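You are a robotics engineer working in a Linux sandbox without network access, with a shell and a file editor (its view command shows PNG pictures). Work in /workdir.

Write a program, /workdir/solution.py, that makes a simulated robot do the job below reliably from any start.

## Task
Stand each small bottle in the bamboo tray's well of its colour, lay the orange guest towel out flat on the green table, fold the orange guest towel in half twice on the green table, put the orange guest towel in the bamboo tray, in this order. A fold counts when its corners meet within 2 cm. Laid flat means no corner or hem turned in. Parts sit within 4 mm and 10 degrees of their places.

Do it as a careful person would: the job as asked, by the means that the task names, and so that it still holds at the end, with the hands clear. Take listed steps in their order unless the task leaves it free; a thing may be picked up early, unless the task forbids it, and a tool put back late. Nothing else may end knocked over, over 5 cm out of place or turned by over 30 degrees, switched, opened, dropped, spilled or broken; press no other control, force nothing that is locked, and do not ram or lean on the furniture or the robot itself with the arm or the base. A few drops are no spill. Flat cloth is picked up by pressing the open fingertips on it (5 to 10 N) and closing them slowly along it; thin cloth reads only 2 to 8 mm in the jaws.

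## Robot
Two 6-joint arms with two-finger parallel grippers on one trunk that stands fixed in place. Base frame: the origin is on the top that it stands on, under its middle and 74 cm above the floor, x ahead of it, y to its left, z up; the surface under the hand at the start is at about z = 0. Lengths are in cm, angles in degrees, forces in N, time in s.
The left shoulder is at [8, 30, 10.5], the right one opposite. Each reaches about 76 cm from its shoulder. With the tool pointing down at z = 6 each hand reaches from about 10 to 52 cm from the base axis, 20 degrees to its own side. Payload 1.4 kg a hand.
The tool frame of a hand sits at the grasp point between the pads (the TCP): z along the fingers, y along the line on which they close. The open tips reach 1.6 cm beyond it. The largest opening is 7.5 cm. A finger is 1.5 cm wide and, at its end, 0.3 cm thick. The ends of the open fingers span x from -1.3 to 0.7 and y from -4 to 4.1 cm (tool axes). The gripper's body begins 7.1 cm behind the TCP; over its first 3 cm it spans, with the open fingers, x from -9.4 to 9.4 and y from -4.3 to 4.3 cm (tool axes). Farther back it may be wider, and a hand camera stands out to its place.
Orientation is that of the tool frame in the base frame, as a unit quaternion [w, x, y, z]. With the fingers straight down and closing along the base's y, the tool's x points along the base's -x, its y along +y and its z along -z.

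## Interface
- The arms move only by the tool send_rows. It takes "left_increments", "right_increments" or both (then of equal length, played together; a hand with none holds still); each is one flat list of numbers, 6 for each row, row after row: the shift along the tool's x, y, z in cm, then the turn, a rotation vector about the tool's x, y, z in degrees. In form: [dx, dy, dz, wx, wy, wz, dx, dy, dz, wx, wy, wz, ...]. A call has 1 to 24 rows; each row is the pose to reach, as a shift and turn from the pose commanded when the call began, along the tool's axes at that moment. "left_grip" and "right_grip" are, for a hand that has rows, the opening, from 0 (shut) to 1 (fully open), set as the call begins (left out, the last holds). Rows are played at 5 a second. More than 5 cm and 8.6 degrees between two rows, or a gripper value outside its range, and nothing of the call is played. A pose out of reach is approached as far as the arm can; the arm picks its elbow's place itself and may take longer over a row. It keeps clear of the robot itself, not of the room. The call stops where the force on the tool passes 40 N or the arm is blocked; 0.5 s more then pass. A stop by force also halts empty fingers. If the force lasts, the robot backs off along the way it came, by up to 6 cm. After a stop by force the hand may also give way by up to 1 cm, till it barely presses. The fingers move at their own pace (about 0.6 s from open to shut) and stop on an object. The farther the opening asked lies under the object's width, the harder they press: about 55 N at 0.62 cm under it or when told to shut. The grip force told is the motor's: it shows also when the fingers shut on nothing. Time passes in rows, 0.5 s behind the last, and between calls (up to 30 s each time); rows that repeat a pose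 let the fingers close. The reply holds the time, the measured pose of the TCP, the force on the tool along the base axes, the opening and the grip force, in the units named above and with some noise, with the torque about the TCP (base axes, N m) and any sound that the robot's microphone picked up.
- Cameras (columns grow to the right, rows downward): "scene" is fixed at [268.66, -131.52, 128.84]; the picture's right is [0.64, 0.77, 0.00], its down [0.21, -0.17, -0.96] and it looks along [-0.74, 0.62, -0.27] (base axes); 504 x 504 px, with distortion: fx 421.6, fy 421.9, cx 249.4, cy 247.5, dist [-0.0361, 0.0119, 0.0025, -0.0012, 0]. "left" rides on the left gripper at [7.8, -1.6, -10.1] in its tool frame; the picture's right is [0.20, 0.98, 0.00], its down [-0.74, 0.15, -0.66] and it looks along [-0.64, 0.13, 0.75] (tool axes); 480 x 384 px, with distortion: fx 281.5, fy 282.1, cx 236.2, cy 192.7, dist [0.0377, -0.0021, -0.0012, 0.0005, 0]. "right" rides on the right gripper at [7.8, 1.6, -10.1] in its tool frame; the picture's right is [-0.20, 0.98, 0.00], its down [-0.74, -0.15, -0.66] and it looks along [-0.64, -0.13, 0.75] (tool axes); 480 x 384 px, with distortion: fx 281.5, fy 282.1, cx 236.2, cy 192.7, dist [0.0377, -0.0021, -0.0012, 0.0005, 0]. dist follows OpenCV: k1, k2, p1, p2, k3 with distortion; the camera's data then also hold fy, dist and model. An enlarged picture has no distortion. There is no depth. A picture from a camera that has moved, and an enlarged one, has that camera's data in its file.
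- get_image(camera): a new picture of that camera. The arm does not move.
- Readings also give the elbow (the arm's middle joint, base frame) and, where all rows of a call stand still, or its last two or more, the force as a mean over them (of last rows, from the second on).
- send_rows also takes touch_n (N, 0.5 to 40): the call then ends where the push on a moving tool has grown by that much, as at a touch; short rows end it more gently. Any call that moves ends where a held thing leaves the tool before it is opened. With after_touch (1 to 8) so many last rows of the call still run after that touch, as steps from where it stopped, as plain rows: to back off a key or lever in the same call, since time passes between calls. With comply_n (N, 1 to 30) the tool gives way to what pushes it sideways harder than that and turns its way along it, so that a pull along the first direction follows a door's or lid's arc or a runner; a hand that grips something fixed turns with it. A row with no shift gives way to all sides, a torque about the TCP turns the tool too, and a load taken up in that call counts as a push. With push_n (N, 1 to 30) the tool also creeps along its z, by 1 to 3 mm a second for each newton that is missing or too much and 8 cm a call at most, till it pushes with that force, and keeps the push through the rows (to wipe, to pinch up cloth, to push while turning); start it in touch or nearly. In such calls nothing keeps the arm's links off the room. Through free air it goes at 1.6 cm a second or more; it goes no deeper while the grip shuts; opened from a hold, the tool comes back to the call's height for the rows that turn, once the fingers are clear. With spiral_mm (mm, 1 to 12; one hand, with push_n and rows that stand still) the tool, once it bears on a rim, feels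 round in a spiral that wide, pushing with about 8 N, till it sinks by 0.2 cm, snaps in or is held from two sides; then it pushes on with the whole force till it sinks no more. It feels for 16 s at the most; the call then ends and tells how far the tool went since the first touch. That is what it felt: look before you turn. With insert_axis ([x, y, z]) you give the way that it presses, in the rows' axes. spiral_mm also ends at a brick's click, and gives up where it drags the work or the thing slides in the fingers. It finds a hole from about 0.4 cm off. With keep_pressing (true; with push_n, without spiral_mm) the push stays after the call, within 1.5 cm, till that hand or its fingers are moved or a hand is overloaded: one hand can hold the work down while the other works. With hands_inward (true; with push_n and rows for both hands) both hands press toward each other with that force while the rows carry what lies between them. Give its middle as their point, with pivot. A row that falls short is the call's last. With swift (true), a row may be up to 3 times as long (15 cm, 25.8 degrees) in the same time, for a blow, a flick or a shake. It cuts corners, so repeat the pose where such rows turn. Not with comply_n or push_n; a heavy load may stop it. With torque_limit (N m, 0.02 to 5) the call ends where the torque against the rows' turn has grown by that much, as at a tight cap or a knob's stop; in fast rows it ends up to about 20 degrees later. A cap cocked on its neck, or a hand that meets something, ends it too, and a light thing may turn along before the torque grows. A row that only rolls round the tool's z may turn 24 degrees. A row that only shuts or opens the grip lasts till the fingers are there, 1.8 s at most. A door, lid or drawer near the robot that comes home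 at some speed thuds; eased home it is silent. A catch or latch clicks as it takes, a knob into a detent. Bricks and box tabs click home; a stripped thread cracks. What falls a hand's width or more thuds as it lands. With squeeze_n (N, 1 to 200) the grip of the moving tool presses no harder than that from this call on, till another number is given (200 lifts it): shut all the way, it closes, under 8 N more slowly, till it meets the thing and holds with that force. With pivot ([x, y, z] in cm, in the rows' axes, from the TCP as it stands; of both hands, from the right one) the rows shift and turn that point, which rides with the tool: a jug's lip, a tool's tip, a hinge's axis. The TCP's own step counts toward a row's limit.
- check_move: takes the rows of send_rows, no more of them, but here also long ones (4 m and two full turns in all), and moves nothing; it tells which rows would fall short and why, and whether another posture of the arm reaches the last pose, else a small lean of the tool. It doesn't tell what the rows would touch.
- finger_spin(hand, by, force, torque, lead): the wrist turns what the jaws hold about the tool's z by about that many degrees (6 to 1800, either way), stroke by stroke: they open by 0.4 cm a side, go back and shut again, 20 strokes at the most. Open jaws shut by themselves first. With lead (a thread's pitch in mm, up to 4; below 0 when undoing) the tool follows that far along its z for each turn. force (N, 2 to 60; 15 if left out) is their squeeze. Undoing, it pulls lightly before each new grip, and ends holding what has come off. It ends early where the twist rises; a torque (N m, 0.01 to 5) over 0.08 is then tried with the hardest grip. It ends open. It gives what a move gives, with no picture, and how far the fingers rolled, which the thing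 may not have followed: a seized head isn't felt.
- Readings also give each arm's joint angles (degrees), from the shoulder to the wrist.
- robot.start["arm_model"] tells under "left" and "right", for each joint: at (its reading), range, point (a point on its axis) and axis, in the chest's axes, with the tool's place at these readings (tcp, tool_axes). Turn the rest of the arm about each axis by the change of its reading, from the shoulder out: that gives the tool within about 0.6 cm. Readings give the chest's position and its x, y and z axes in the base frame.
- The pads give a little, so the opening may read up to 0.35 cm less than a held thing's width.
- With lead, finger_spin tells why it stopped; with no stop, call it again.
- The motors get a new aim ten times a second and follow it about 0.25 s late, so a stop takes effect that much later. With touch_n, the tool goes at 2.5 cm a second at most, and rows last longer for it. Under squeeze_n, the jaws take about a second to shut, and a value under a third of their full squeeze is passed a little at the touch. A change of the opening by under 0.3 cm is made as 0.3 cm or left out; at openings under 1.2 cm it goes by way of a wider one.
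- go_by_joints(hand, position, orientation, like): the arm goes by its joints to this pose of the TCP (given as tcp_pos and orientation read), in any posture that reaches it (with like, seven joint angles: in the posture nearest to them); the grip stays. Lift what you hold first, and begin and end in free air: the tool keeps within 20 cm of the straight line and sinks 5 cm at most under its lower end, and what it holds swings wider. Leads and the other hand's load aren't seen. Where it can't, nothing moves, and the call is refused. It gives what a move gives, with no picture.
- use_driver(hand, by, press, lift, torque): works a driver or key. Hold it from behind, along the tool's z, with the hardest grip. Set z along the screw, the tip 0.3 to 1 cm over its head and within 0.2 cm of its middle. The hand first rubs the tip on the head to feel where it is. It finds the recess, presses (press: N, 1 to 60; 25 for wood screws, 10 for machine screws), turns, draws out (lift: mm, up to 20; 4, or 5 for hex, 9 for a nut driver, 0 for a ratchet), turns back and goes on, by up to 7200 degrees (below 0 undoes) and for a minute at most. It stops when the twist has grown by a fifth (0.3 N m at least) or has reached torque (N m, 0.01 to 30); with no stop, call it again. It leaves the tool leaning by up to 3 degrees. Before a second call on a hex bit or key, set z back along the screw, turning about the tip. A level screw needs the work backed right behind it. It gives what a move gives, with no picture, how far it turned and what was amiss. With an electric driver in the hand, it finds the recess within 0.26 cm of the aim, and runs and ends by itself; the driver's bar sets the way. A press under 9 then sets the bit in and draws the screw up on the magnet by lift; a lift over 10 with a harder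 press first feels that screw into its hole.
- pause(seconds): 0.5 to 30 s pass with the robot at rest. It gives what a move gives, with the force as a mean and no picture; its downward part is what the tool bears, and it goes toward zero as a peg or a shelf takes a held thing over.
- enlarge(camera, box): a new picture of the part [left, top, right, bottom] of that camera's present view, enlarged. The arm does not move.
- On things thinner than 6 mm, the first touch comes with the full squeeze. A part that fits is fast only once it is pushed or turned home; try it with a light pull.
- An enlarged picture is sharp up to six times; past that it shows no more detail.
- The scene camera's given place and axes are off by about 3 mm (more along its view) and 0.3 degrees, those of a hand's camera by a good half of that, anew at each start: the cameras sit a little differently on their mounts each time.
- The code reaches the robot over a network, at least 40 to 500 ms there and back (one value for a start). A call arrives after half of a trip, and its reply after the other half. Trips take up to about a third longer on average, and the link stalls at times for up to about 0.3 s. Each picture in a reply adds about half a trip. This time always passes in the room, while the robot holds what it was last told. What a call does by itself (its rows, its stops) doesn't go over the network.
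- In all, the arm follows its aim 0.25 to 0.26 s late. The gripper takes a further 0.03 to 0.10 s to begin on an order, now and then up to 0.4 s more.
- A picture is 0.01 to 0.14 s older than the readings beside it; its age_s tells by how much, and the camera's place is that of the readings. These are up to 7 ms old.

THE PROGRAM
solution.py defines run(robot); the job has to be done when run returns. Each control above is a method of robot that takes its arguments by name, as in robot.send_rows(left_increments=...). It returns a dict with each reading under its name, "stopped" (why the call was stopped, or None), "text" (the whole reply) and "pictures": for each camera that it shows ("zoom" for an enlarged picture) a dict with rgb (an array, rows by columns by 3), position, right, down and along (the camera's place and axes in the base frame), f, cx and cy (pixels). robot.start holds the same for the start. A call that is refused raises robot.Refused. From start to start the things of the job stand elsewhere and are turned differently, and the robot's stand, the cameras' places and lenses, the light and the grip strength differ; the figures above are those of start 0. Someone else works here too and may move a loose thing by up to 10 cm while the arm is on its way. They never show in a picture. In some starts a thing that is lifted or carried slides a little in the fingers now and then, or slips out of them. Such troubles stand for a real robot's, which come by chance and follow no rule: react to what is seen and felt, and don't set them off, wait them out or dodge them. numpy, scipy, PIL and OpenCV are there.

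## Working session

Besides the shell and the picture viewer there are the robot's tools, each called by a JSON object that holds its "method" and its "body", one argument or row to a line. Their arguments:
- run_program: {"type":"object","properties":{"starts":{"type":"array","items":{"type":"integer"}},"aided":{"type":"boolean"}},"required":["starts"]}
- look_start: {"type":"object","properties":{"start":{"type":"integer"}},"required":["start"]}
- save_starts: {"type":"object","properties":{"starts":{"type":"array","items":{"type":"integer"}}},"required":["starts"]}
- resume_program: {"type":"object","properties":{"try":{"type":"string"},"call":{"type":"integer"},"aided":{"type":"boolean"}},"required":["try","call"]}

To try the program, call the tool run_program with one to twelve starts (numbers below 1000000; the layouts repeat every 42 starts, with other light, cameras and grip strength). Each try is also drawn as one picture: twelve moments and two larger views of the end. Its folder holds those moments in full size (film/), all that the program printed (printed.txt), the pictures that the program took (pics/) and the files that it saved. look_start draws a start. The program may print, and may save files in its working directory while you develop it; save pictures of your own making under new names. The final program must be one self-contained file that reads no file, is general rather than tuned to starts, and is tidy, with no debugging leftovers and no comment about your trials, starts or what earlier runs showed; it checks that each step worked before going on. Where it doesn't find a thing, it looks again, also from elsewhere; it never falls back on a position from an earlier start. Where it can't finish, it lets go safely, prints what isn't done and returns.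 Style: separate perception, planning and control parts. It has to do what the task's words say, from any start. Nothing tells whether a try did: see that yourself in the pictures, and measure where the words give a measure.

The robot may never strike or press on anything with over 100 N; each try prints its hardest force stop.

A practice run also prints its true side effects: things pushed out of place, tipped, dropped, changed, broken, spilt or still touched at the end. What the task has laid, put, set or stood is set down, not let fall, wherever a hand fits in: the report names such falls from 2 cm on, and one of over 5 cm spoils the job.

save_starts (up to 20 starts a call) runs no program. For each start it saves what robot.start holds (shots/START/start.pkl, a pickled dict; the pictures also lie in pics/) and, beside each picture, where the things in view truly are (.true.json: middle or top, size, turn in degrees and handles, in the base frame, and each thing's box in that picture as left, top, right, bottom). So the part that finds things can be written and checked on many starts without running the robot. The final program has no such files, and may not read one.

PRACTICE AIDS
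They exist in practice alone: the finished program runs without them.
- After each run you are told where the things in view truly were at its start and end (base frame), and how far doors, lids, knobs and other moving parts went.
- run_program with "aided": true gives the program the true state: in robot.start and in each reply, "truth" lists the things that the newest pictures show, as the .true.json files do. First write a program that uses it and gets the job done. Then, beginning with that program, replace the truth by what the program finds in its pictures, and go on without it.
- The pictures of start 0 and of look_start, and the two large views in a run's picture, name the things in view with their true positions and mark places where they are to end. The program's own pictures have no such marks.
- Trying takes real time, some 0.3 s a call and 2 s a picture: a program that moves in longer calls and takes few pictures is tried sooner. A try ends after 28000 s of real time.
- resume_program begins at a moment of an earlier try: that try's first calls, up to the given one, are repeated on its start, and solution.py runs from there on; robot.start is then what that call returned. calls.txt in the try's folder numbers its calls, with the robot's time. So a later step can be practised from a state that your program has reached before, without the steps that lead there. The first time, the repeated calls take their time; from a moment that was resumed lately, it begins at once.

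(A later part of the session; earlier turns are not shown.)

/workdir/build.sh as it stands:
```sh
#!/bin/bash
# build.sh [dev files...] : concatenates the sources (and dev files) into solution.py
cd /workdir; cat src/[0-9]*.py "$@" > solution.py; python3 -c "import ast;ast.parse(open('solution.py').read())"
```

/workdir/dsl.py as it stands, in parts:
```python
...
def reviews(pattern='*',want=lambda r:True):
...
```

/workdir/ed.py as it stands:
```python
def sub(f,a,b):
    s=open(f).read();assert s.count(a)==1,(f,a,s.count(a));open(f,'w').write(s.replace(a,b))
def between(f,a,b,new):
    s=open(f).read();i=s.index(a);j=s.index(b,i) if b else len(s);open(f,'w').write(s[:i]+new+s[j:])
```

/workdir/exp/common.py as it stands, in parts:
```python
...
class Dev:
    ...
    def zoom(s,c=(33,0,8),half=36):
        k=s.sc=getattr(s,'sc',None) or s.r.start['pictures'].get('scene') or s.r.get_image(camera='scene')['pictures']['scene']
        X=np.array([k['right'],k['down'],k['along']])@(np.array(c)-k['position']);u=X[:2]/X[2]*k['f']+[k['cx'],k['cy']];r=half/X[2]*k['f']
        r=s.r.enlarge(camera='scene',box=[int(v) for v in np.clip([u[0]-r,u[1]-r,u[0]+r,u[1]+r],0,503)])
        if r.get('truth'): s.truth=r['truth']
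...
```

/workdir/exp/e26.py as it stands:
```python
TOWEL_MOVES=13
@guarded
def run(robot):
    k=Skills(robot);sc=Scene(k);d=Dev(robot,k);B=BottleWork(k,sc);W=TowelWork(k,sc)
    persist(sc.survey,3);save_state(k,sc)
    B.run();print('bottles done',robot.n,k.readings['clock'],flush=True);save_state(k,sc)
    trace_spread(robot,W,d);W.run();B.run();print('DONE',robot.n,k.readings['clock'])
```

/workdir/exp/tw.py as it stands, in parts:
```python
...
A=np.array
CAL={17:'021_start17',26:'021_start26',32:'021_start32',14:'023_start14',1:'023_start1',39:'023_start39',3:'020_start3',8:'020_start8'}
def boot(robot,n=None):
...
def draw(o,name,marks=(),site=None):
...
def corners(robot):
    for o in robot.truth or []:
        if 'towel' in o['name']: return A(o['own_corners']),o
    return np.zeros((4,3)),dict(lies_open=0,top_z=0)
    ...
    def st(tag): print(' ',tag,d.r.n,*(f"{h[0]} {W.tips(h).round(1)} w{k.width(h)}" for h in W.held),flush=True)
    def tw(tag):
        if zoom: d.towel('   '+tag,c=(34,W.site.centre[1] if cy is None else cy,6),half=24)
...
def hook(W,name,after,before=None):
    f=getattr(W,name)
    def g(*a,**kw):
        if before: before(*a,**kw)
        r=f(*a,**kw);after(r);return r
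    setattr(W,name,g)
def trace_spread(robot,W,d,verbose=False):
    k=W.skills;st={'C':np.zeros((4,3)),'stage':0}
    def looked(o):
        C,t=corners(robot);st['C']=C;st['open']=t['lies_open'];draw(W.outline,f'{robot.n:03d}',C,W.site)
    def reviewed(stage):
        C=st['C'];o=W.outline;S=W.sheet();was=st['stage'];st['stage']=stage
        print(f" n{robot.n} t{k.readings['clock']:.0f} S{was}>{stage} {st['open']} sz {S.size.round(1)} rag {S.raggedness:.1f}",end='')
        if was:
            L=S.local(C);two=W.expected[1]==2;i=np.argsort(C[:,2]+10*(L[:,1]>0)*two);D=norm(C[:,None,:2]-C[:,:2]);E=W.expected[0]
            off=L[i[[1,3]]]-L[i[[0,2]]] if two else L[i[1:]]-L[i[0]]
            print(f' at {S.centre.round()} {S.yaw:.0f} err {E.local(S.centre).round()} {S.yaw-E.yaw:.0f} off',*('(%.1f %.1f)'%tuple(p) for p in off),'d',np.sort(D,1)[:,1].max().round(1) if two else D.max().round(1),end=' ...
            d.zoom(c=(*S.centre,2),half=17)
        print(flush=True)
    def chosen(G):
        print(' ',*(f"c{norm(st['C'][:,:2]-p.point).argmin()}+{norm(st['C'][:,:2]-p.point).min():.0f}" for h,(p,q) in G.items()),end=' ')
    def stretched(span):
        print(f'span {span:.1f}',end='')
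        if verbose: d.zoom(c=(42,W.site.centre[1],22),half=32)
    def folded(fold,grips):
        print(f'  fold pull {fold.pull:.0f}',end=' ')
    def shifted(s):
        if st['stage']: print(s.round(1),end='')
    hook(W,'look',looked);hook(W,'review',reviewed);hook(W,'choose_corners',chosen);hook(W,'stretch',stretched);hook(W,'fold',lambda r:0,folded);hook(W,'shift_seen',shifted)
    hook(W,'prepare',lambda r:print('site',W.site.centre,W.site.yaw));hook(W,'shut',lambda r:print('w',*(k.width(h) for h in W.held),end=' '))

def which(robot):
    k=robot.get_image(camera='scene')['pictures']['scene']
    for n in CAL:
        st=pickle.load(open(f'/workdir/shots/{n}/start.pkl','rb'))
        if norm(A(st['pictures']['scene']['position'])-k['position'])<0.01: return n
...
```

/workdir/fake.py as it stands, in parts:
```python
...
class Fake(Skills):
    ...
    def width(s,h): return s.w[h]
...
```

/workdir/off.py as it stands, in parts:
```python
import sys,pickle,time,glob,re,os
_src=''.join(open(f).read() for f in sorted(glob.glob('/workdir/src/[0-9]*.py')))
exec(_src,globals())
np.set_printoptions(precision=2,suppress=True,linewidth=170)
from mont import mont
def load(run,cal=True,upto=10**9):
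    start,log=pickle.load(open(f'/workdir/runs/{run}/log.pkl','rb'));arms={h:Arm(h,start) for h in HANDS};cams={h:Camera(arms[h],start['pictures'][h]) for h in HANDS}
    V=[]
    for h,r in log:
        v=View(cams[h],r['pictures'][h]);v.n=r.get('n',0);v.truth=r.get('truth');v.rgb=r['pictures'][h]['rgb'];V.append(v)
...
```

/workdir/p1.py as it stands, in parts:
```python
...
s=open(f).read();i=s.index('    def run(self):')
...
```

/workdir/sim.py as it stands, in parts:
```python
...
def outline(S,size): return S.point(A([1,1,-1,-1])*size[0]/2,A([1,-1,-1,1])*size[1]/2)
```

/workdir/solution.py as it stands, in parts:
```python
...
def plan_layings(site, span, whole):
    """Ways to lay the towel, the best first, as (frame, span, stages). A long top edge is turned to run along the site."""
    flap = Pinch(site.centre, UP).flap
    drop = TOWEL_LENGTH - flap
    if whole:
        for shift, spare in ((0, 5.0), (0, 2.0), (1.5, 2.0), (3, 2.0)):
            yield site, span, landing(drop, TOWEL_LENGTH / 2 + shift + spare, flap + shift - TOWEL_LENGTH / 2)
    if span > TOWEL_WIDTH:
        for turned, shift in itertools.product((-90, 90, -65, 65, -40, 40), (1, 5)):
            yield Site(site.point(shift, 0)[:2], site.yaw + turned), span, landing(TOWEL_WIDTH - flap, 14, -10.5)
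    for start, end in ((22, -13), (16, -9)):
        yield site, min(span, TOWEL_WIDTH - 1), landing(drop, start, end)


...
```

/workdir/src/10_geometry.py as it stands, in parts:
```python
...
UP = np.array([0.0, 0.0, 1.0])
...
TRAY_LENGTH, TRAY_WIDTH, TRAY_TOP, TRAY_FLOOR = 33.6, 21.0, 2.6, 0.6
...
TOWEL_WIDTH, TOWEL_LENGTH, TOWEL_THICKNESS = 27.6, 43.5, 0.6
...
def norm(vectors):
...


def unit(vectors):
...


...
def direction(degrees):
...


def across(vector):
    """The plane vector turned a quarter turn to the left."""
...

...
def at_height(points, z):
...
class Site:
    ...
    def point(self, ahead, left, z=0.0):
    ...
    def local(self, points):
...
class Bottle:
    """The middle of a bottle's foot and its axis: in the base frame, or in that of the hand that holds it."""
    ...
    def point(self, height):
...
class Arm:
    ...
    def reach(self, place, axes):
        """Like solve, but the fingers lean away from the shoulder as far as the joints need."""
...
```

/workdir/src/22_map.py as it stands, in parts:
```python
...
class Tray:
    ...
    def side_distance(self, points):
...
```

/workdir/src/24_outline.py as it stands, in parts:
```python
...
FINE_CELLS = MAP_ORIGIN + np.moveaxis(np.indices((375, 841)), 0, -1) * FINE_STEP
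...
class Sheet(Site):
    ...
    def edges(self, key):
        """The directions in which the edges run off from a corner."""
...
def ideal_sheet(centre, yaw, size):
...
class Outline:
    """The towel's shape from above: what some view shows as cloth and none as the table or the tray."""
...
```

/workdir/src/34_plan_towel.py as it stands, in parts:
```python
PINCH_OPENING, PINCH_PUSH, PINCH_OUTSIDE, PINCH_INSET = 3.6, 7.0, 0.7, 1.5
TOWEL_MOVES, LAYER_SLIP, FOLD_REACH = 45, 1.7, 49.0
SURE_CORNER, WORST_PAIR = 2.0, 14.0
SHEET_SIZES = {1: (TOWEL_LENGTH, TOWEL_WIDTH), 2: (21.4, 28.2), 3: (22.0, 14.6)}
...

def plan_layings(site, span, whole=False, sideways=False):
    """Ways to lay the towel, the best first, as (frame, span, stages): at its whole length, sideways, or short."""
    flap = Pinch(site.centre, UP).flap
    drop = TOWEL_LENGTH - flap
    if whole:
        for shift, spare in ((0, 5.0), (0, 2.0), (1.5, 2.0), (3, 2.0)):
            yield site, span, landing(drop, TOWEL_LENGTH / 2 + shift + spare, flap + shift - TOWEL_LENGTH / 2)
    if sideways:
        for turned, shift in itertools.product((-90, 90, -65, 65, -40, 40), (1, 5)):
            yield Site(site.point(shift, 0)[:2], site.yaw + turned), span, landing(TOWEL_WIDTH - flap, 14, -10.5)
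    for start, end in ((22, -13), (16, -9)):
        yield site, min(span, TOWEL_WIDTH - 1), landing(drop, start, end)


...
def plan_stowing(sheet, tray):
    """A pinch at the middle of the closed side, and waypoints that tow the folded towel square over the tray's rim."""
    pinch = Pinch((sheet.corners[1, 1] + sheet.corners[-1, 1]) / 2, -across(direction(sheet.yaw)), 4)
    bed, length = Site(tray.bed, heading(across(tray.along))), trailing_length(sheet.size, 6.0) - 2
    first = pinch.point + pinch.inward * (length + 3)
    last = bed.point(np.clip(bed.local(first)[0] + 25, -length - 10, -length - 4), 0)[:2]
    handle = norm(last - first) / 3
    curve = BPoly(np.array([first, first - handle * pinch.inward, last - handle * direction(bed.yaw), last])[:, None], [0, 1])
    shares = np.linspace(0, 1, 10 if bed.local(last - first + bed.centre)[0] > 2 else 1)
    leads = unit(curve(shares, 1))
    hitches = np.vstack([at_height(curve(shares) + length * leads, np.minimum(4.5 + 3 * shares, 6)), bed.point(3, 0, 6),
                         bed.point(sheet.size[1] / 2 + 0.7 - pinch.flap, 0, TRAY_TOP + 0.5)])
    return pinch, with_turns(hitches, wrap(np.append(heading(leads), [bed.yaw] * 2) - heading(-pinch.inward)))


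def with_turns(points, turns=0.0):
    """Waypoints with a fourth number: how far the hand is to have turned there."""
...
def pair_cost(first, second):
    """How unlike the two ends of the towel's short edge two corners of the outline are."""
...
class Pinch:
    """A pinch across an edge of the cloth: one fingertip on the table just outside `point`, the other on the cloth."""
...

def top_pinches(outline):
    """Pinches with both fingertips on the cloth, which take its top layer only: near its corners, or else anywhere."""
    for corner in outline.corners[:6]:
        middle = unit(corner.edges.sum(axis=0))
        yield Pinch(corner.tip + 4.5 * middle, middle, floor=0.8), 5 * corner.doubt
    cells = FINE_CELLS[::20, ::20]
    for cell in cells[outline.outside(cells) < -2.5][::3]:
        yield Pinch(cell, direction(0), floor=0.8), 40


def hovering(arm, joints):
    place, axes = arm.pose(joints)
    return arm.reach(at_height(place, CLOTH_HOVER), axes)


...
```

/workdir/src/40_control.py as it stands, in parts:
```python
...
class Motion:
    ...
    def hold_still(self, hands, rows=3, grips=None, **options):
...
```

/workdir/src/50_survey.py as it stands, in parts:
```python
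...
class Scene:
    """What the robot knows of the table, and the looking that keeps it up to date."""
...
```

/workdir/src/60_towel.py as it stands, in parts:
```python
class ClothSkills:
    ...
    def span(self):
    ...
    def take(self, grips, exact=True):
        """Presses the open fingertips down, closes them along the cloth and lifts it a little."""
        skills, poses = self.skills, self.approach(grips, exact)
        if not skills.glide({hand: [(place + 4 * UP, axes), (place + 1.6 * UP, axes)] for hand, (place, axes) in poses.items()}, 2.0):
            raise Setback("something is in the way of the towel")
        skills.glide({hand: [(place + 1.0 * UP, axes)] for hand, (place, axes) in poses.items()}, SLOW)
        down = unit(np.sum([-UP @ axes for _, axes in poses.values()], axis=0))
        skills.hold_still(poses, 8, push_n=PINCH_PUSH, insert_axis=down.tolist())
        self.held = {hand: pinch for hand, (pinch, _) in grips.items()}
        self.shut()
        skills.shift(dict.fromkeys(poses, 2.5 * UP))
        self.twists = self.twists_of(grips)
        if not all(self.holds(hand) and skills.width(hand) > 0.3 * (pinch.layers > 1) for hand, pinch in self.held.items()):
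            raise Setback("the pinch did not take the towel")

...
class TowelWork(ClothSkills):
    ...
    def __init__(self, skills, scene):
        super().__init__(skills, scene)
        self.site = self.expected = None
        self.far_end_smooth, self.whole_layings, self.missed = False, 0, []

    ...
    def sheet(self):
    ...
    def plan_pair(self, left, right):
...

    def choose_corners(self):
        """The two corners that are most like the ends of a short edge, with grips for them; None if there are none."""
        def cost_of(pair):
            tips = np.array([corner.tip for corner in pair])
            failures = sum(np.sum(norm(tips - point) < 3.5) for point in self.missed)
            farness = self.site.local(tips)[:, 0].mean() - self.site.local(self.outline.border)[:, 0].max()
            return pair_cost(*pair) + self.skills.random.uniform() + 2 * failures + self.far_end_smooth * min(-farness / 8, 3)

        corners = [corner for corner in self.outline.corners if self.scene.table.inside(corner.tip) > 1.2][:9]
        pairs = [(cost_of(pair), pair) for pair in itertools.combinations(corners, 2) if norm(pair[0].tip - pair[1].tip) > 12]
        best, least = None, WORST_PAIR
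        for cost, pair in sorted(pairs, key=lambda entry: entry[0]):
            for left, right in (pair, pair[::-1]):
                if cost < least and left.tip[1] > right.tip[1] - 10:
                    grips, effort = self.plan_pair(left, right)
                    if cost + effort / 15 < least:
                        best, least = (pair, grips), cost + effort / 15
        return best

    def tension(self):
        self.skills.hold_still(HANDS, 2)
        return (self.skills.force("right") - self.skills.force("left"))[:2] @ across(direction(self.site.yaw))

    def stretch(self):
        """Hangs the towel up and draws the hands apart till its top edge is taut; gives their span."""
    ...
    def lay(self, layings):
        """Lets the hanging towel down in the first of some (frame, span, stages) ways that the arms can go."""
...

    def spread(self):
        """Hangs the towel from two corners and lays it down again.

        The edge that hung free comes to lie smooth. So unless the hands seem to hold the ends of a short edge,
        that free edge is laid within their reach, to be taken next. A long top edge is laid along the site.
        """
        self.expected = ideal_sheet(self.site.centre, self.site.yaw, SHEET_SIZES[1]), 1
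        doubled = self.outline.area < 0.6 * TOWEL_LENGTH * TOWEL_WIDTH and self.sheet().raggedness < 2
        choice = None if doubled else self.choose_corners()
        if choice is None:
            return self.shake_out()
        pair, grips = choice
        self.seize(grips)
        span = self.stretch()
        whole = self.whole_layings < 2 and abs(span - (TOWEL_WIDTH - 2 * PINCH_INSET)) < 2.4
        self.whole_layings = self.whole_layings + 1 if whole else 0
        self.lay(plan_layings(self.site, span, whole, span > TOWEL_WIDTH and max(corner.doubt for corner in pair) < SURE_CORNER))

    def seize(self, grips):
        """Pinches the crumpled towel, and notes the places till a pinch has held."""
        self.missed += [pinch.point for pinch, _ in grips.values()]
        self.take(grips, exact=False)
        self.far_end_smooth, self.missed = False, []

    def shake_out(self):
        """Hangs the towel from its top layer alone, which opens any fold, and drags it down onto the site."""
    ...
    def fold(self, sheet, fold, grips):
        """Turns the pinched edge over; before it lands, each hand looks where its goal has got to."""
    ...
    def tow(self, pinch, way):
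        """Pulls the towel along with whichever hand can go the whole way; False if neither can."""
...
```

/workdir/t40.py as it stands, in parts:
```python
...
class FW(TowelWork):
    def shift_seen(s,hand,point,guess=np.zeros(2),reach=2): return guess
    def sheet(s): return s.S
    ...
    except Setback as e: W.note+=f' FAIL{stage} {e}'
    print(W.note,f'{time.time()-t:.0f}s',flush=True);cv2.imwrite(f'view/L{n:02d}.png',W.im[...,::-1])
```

```bash
cd /workdir && python3 - <<'EOF'
from ed import *
P='src/34_plan_towel.py';W='src/60_towel.py'
sub(P,"SURE_CORNER, WORST_PAIR = 2.0, 14.0","GOOD_PAIR, WORST_PAIR, SHAKE_EVERY = 4.0, 14.0, 7")
sub(P,'''def plan_layings(site, span, whole=False, sideways=False):
    """Ways to lay the towel, the best first, as (frame, span, stages): at its whole length, sideways, or short."""''','''def plan_layings(site, span):
    """Ways to lay the towel, the best first, as (frame, span, stages).

    Held by a short edge, it is laid at its whole length. A long edge is turned to run along the site.
    Else the edge that hangs free, which comes to lie smooth, is laid within the hands' reach.
    """''')
sub(P,"    if whole:\n","    if abs(span - (TOWEL_WIDTH - 2 * PINCH_INSET)) < 2.4:\n")
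sub(P,"    if sideways:\n","    if span > TOWEL_WIDTH:\n")
between(P,"def top_pinches(outline):","def hovering",'''def top_pinch(point, inward):
    """A pinch with both fingertips on the cloth, which takes its top layer only; it feels its way down from high up."""
    return Pinch(point, inward, floor=TRAY_TOP + 0.3)


def top_pinches(outline):
    """Top pinches with their costs: near the corners, or else anywhere."""
    for corner in outline.corners[:6]:
        middle = unit(corner.edges.sum(axis=0))
        yield top_pinch(corner.tip + 4.5 * middle, middle), 5 * corner.doubt
    cells = FINE_CELLS[::20, ::20]
    for cell in cells[outline.outside(cells) < -2.5][::3]:
        yield top_pinch(cell, direction(0)), 40


''')
sub(P,'''    pinch = Pinch((sheet.corners[1, 1] + sheet.corners[-1, 1]) / 2, -across(direction(sheet.yaw)), 4)
''','''    middle = (sheet.corners[1, 1] + sheet.corners[-1, 1]) / 2
    pinch = Pinch(middle, -across(direction(sheet.yaw)), 4, TRAY_TOP * (tray.side_distance(middle) < 2))
''')
sub(W,'''        skills.hold_still(poses, 8, push_n=PINCH_PUSH, insert_axis=down.tolist())
        self.held = {hand: pinch for hand, (pinch, _) in grips.items()}
''','''        self.held = {hand: pinch for hand, (pinch, _) in grips.items()}
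        rows = 8 + int(3 * max(pinch.floor for pinch in self.held.values()))
        skills.hold_still(poses, rows, push_n=PINCH_PUSH, insert_axis=down.tolist())
''')
sub(W,"self.far_end_smooth, self.whole_layings, self.missed = False, 0, []","self.far_end_smooth, self.drawn_in, self.hangings, self.missed = False, False, 0, []")
between(W,"    def choose_corners(self):","    def tension(self)",'''    def rank_pairs(self):
        """Pairs of corners with their costs, first those most like the ends of a short edge, by choice where the towel lies smooth."""
        def cost_of(pair):
            tips = np.array([corner.tip for corner in pair])
            failures = sum(np.sum(norm(tips - point) < 3.5) for point in self.missed)
            nearness = self.site.local(self.outline.border)[:, 0].max() - self.site.local(tips)[:, 0].mean()
            return pair_cost(*pair) + self.skills.random.uniform() + 2 * failures + self.far_end_smooth * min(nearness / 8, 3)

        pairs = [pair for pair in itertools.combinations(self.outline.corners[:9], 2) if norm(pair[0].tip - pair[1].tip) > 12]
        return sorted(((cost_of(pair), pair) for pair in pairs), key=lambda entry: entry[0])

    def choose_grips(self, ranking):
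        """The cost of the best pair that the hands can take, and the grips for it or None."""
        best, least = (np.inf, None), WORST_PAIR
        for cost, pair in ranking:
            for left, right in (pair, pair[::-1]):
                if cost < least and left.tip[1] > right.tip[1] - 10 and self.scene.table.inside([left.tip, right.tip]).min() > 1.2:
                    grips, effort = self.plan_pair(left, right)
                    if cost + effort / 15 < least:
                        best, least = (cost, grips), cost + effort / 15
        return best

''')
between(W,"    def spread(self):","    def seize(self",'''    def spread(self):
        """Hangs the towel from two corners and lays it down again, or first gets such corners within reach."""
        self.expected = ideal_sheet(self.site.centre, self.site.yaw, SHEET_SIZES[1]), 1
        doubled = self.outline.area < 0.58 * TOWEL_LENGTH * TOWEL_WIDTH and self.sheet().raggedness < 1.8
        ranking = [] if doubled or self.hangings >= SHAKE_EVERY else self.rank_pairs()
        cost, grips = self.choose_grips(ranking)
        better = [pair for rating, pair in ranking[:2] if rating < cost - 2 and pair_cost(*pair) < GOOD_PAIR and not self.drawn_in]
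        self.drawn_in = bool(better)
        if any(self.draw_in(pair) for pair in better):
            return
        if grips is None:
            return self.shake_out()
        self.hangings += 1
        self.seize(grips)
        self.lay(plan_layings(self.site, self.stretch()))

    def draw_in(self, pair):
        """Drags the towel by its top till two corners lie in easy reach; False if that can't be done."""
        middle = (pair[0].tip + pair[1].tip) / 2
        pull = self.site.point(9, 0)[:2] - middle
        pinch = top_pinch(middle + 14 * unit(pull), -unit(pull))
        return norm(pull) > 5 and self.outline.outside(pinch.point) < -2 and self.tow(pinch, with_turns([at_height(pinch.point + pull, 3)]))

''')
sub(W,"        self.seize(grips)\n        self.whole_layings = 0\n","        self.seize(grips)\n        self.hangings = 0\n")
EOF
cat > /tmp/edit.py <<'EOF'
from ed import *
T='exp/tw.py'
sub(T,"CAL={17:'021_start17',26:'021_start26',32:'021_start32',14:'023_start14',1:'023_start1',39:'023_start39',3:'020_start3',8:'020_start8'}",
"CAL={17:'021_start17',26:'021_start26',14:'023_start14',1:'023_start1',3:'020_start3',8:'020_start8',**{n:f'053_start{n}' for n in (0,4,7,11,16,20,22,28,29,32,37,39)}}")
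between(T,"def trace_spread(","def which(",'''def trace_spread(robot,W,d,verbose=False):
    k=W.skills;st={'C':np.zeros((4,3)),'stage':0}
    def looked(o):
        C,t=corners(robot);st['C']=C;st['open']=t['lies_open'];draw(W.outline,f'{robot.n:03d}',C,W.site)
    def reviewed(stage):
        C=st['C'];o=W.outline;S=W.sheet();was=st['stage']
        print(f" n{robot.n} t{k.readings['clock']:.0f} S{was}>{stage} {st['open']}",end='')
        if was or st['open']>.9: print(f" sz {S.size.round(1)} rag {S.raggedness:.1f}",end='')
        if was:
            L=S.local(C);two=W.expected[1]==2;i=np.argsort(C[:,2]+10*(L[:,1]>0)*two);D=norm(C[:,None,:2]-C[:,:2]);E=W.expected[0]
            off=L[i[[1,3]]]-L[i[[0,2]]] if two else L[i[1:]]-L[i[0]]
            print(f' at {S.centre.round()} {S.yaw:.0f} off',*('(%.1f %.1f)'%tuple(p) for p in off),'d',np.sort(D,1)[:,1].max().round(1) if two else D.max().round(1),end='')
            d.zoom(c=(*S.centre,2),half=17)
        print(flush=True)
    def chosen(G):
        print(' ',*(f"c{norm(st['C'][:,:2]-p.point).argmin()}+{norm(st['C'][:,:2]-p.point).min():.0f}" for h,(p,q) in G.items()),end=' ')
    def stretched(span):
        print(f'span {span:.1f}',end='')
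        if verbose: d.zoom(c=(42,W.site.centre[1],22),half=32)
    def folded(sheet,fold,grips):
        print(f'  fold {fold.pull:.0f}',end=' ')
    hook(W,'look',looked);hook(W,'review',reviewed,lambda stage:st.update(stage=stage));hook(W,'seize',lambda r:0,chosen);hook(W,'stretch',stretched);hook(W,'fold',lambda r:0,folded)
    hook(W,'draw_in',lambda r:print(' DRAW',r,end=''));hook(W,'shake_out',lambda r:0,lambda:print('  SHAKE',end=''))
    hook(W,'prepare',lambda r:print('site',W.site.centre,W.site.yaw));hook(W,'shut',lambda r:print('w',*(k.width(h) for h in W.held),end=' '))

''')
EOF
python3 /tmp/edit.py 2>&1 || (cp /tmp/edit.py ./_e.py && python3 _e.py); sed -n '/def spread/,/def free_hands/p' src/60_towel.py; grep -n "def wboot" -A3 exp/tw.py
```

```text
    def spread(self):
        """Hangs the towel from two corners and lays it down again, or first gets such corners within reach."""
        self.expected = ideal_sheet(self.site.centre, self.site.yaw, SHEET_SIZES[1]), 1
        doubled = self.outline.area < 0.58 * TOWEL_LENGTH * TOWEL_WIDTH and self.sheet().raggedness < 1.8
        ranking = [] if doubled or self.hangings >= SHAKE_EVERY else self.rank_pairs()
        cost, grips = self.choose_grips(ranking)
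        better = [pair for rating, pair in ranking[:2] if rating < cost - 2 and pair_cost(*pair) < GOOD_PAIR and not self.drawn_in]
        self.drawn_in = bool(better)
        if any(self.draw_in(pair) for pair in better):
            return
        if grips is None:
            return self.shake_out()
        self.hangings += 1
        self.seize(grips)
        self.lay(plan_layings(self.site, self.stretch()))

    def draw_in(self, pair):
        """Drags the towel by its top till two corners lie in easy reach; False if that can't be done."""
        middle = (pair[0].tip + pair[1].tip) / 2
        pull = self.site.point(9, 0)[:2] - middle
        pinch = top_pinch(middle + 14 * unit(pull), -unit(pull))
        return norm(pull) > 5 and self.outline.outside(pinch.point) < -2 and self.tow(pinch, with_turns([at_height(pinch.point + pull, 3)]))

    def seize(self, grips):
        """Pinches the crumpled towel, and notes the places till a pinch has held."""
        self.missed += [pinch.point for pinch, _ in grips.values()]
        self.take(grips, exact=False)
        self.far_end_smooth, self.missed = False, []

    def shake_out(self):
        """Hangs the towel from its top layer alone, which opens any fold, and drags it down onto the site."""
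        pinches = [(pinch, cost + 30 * sum(norm(pinch.point - point) < 3.5 for point in self.missed)) for pinch, cost in top_pinches(self.outline)]
        grips = min((self.plan({hand: pinches}) for hand in HANDS), key=lambda plan: plan[1])[0]
        if grips is None:
            raise Setback("the hands can't get at the towel")
        self.seize(grips)
        self.hangings = 0
        self.carry({hand: [at_height(self.tips(hand), 15), *way] for hand, way in self.abreast(self.site, 4, [HANGING]).items()})
        self.lay(plan_layings(self.site, 4))

    def free_hands(self):
46:def wboot(robot,n=None):
47-    k,sc,d=boot(robot,n);W=TowelWork(k,sc);sc.bottles.update({c+'2':Bottle(at_height(w,TRAY_FLOOR),UP) for c,w in sc.tray.wells.items()});W.site=Site(*SITES[d.n]);return k,sc,d,W
48-def nearest(o,p): return min(o.corners,key=lambda c:norm(c.tip-A(p)[:2]))
49-def both(d): [d.pic(h) for h in HANDS]
```

```bash
cd /workdir && grep -c "DRAW" exp/tw.py; rm -f _e.py; cat > t60.py <<'EOF'
"""offline dry run of spread on all stage-0 states"""
from dsl import *
from fake import Fake
import traceback
class FW(TowelWork):
    def shift_seen(s,hand,point,guess=np.zeros(2),reach=2,edges=None): return guess
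    def tension(s): return 10*(s.span()>s.taut)
    def seize(s,G): s.note+=' '+' '.join(f"{h[0]}c{norm(s.C-p.point).argmin()}+{norm(s.C-p.point).min():.0f}" for h,(p,q) in G.items());s.taut=26 if len(G)==2 and norm(G['left'][0].point-G['right'][0].point)>22 else 99;super().seize(G)
    def draw_in(s,p): r=super().draw_in(p);s.note+=f' DRAW {r}';return r
    def shake_out(s): s.note+=' SHAKE';super().shake_out()
for r in reviews(sys.argv[1],lambda r:r['now']==0):
    if r['was']>0 or r['truth']['lies_open']>.97: continue
    k=Fake(int(r['run'].split('start')[1])%42);k.arms=r['arms'];sc=Scene(k);sc.table,sc.tray=r['table'],r['tray'];sc.bottles={c:Bottle(at_height(w,.6),UP) for c,w in sc.tray.wells.items()};k.force=lambda h:np.zeros(3)
    W=FW(k,sc);W.site=r['site'];W.outline=o=Outline(r['V'],r['table']);W.far_end_smooth=r['was']==0;W.C=r['C'][:,:2];W.note=''
    t=time.time()
    try: W.spread()
    except Setback as e: W.note+=f' SETBACK {e} {[t.name for t in traceback.extract_tb(e.__traceback__)][2:]}'
    print(r['run'][9:],r['n'],r['truth']['lies_open'],W.note,f'{time.time()-t:.0f}s',flush=True)
EOF
sed -i 's/guess=np.zeros(2),reach=2): return/guess=np.zeros(2),reach=2,edges=None): return/' t40.py
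export OMP_NUM_THREADS=1; (python3 t60.py '053_start[0-2]*' > /tmp/a.txt 2>&1 &  python3 t60.py '053_start[3-7]*' > /tmp/b.txt 2>&1; wait); cat /tmp/a.txt /tmp/b.txt | cut -c1-200
```

```text
1
0 330 0.27  lc2+0 rc3+1 5s
0 375 0.84  lc2+1 rc1+1 3s
11 319 0.27  lc2+1 rc3+1 5s
11 367 0.87  lc2+1 rc1+2 2s
11 479 0.28  SHAKE lc2+4 1s
11 503 0.28  SHAKE lc0+1 1s
11 524 0.29  SHAKE rc1+3 1s
11 548 0.29  SHAKE rc1+3 1s
11 569 0.29  SHAKE lc0+2 1s
11 593 0.29  SHAKE lc0+1 1s
11 623 0.29  SHAKE rc1+3 1s
11 644 0.29  lc3+5 rc0+5 4s
11 668 0.3  lc3+5 rc0+5 5s
11 689 0.3  lc3+5 rc0+5 4s
16 335 0.27  lc2+5 rc0+5 5s
16 389 0.85  lc2+1 rc1+0 3s
16 421 0.54  lc2+13 rc0+6 6s
16 480 0.43  lc2+12 rc1+1 5s
16 510 0.44  lc0+4 rc1+8 4s
16 575 0.77  lc0+2 rc3+1 5s
16 627 0.55  lc1+9 rc0+6 5s
16 669 0.78  lc1+2 rc2+1 3s
16 717 0.29  lc0+6 rc2+1 2s
16 779 0.45  lc2+1 rc1+1 4s
16 896 0.35  SHAKE lc0+6 1s
16 942 0.52  SHAKE rc0+3 1s
22 463 0.27  lc1+12 rc0+4 3s
22 507 0.74  lc2+3 rc1+0 3s
22 531 0.75  lc2+3 rc1+0 2s
22 566 0.85  lc3+1 rc0+2 2s
22 602 0.82  lc2+0 rc1+2 2s
28 333 0.27  lc2+4 rc0+6 3s
28 357 0.27  lc2+4 rc0+5 3s
28 423 0.57  lc2+2 rc1+2 4s
28 509 0.7  lc3+1 rc0+2 3s
28 555 0.92  DRAW True 0s
28 624 0.76  lc2+2 rc1+2 3s
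32 331 0.27  lc1+11 rc3+2 20s
32 388 0.36  SHAKE rc2+3 1s
32 449 0.68  SHAKE rc1+5 1s
32 490 0.86  DRAW True 1s
32 537 0.58  lc1+16 rc0+1 14s
32 584 0.65  DRAW True 1s
32 622 0.35  lc2+1 rc1+9 SETBACK there is no clear way for the hands with the towel ['lay', 'carry', 'plan_way'] 12s
32 673 0.51  lc3+11 rc0+13 10s
32 713 0.69  SHAKE rc1+4 1s
32 766 0.41  lc2+4 rc1+3 12s
32 804 0.68  lc2+3 rc1+10 2s
32 854 0.67  lc2+16 rc1+11 3s
32 886 0.67  lc3+7 rc0+2 10s
32 940 0.79  lc2+1 rc1+2 3s
37 448 0.27  lc2+1 rc3+1 5s
37 498 0.68  lc3+1 rc0+1 7s
37 600 0.74  lc2+2 rc1+0 3s
37 710 0.32  SHAKE rc1+3 1s
37 751 0.58  lc2+2 rc1+1 2s
37 790 0.34  SHAKE lc2+4 1s
37 829 0.77  lc3+2 rc0+2 3s
37 872 0.55  SHAKE lc1+8 1s
37 961 0.58  lc2+1 rc3+0 5s
37 1050 0.66  lc3+2 rc0+1 5s
39 374 0.27  lc2+5 rc3+2 6s
39 437 0.71  DRAW True 0s
39 469 0.74  lc3+2 rc0+1 3s
39 746 0.69  lc3+2 rc0+1 2s
4 546 0.27  lc1+12 rc0+4 3s
4 596 0.79  lc2+1 rc1+1 3s
4 673 0.73  lc3+1 rc0+2 3s
4 714 0.92  DRAW True 0s
4 750 0.74  lc2+1 rc1+1 3s
4 790 0.96  lc3+1 rc0+2 3s
4 828 0.8  lc2+1 rc1+2 3s
7 336 0.27  lc1+11 rc0+4 4s
7 383 0.79  lc2+1 rc1+1 3s
7 605 0.26  SHAKE lc1+18 1s
7 665 0.26  SHAKE lc3+11 1s
7 725 0.26  SHAKE lc3+20 2s
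7 779 0.26  SHAKE lc1+19 1s
7 798 0.26  SHAKE lc1+19 1s
7 814 0.26  SHAKE lc1+19 1s
7 830 0.26  SHAKE lc1+18 1s
```

```bash
cd /workdir && export OMP_NUM_THREADS=1; (python3 t40.py 'range(0,21)' > /tmp/a.txt 2>&1 &  python3 t40.py 'range(21,42)' > /tmp/b.txt 2>&1; wait); cat /tmp/a.txt /tmp/b.txt | cut -c1-190 | grep -E "FAIL|Error|^(1|32|39|28) "; cat /tmp/a.txt /tmp/b.txt | wc -l; ./build.sh exp/common.py exp/tw.py exp/e26.py
```

```text
1 [36.5 -2.5] 0 [l-120/9 r120/5 >4/0] [39. -2.] 0 [l-89/12 >0] [35. -3.] 25 [l25/9 r27/29 >25/11] [38. -9.] 25 [l25/16 >1] [40. 29.] 12 5s
28 [31.5 -1.5] 0 [l-120/16 r120/5 >3/0] [39. -2.] 0 [l-90/8 >0] [36. -5.] 34 [l-145/12 r37/37 >23/18] [ 40. -11.] 34 [l34/16 >0] [37. 24.] 2 5s
32 [ 35.  -20.5] 15 [l-105/12 r-45/12 >9/0] [ 30. -22.] 15 [l14/12 r17/25 >48/7] [ 32. -29.] 15 [r15/16 >14] [32. 11.] -7 4s
39 [38. 14.] 0 [l60/12 r120/3 >4/5] [34. 14.] 0 [l-90/8 >3] [27. 12.] 40 [l40/9 r42/29 >8/15] [31.  6.] 40 [l40/16 >3] [27. 58.] -12 5s
42
```

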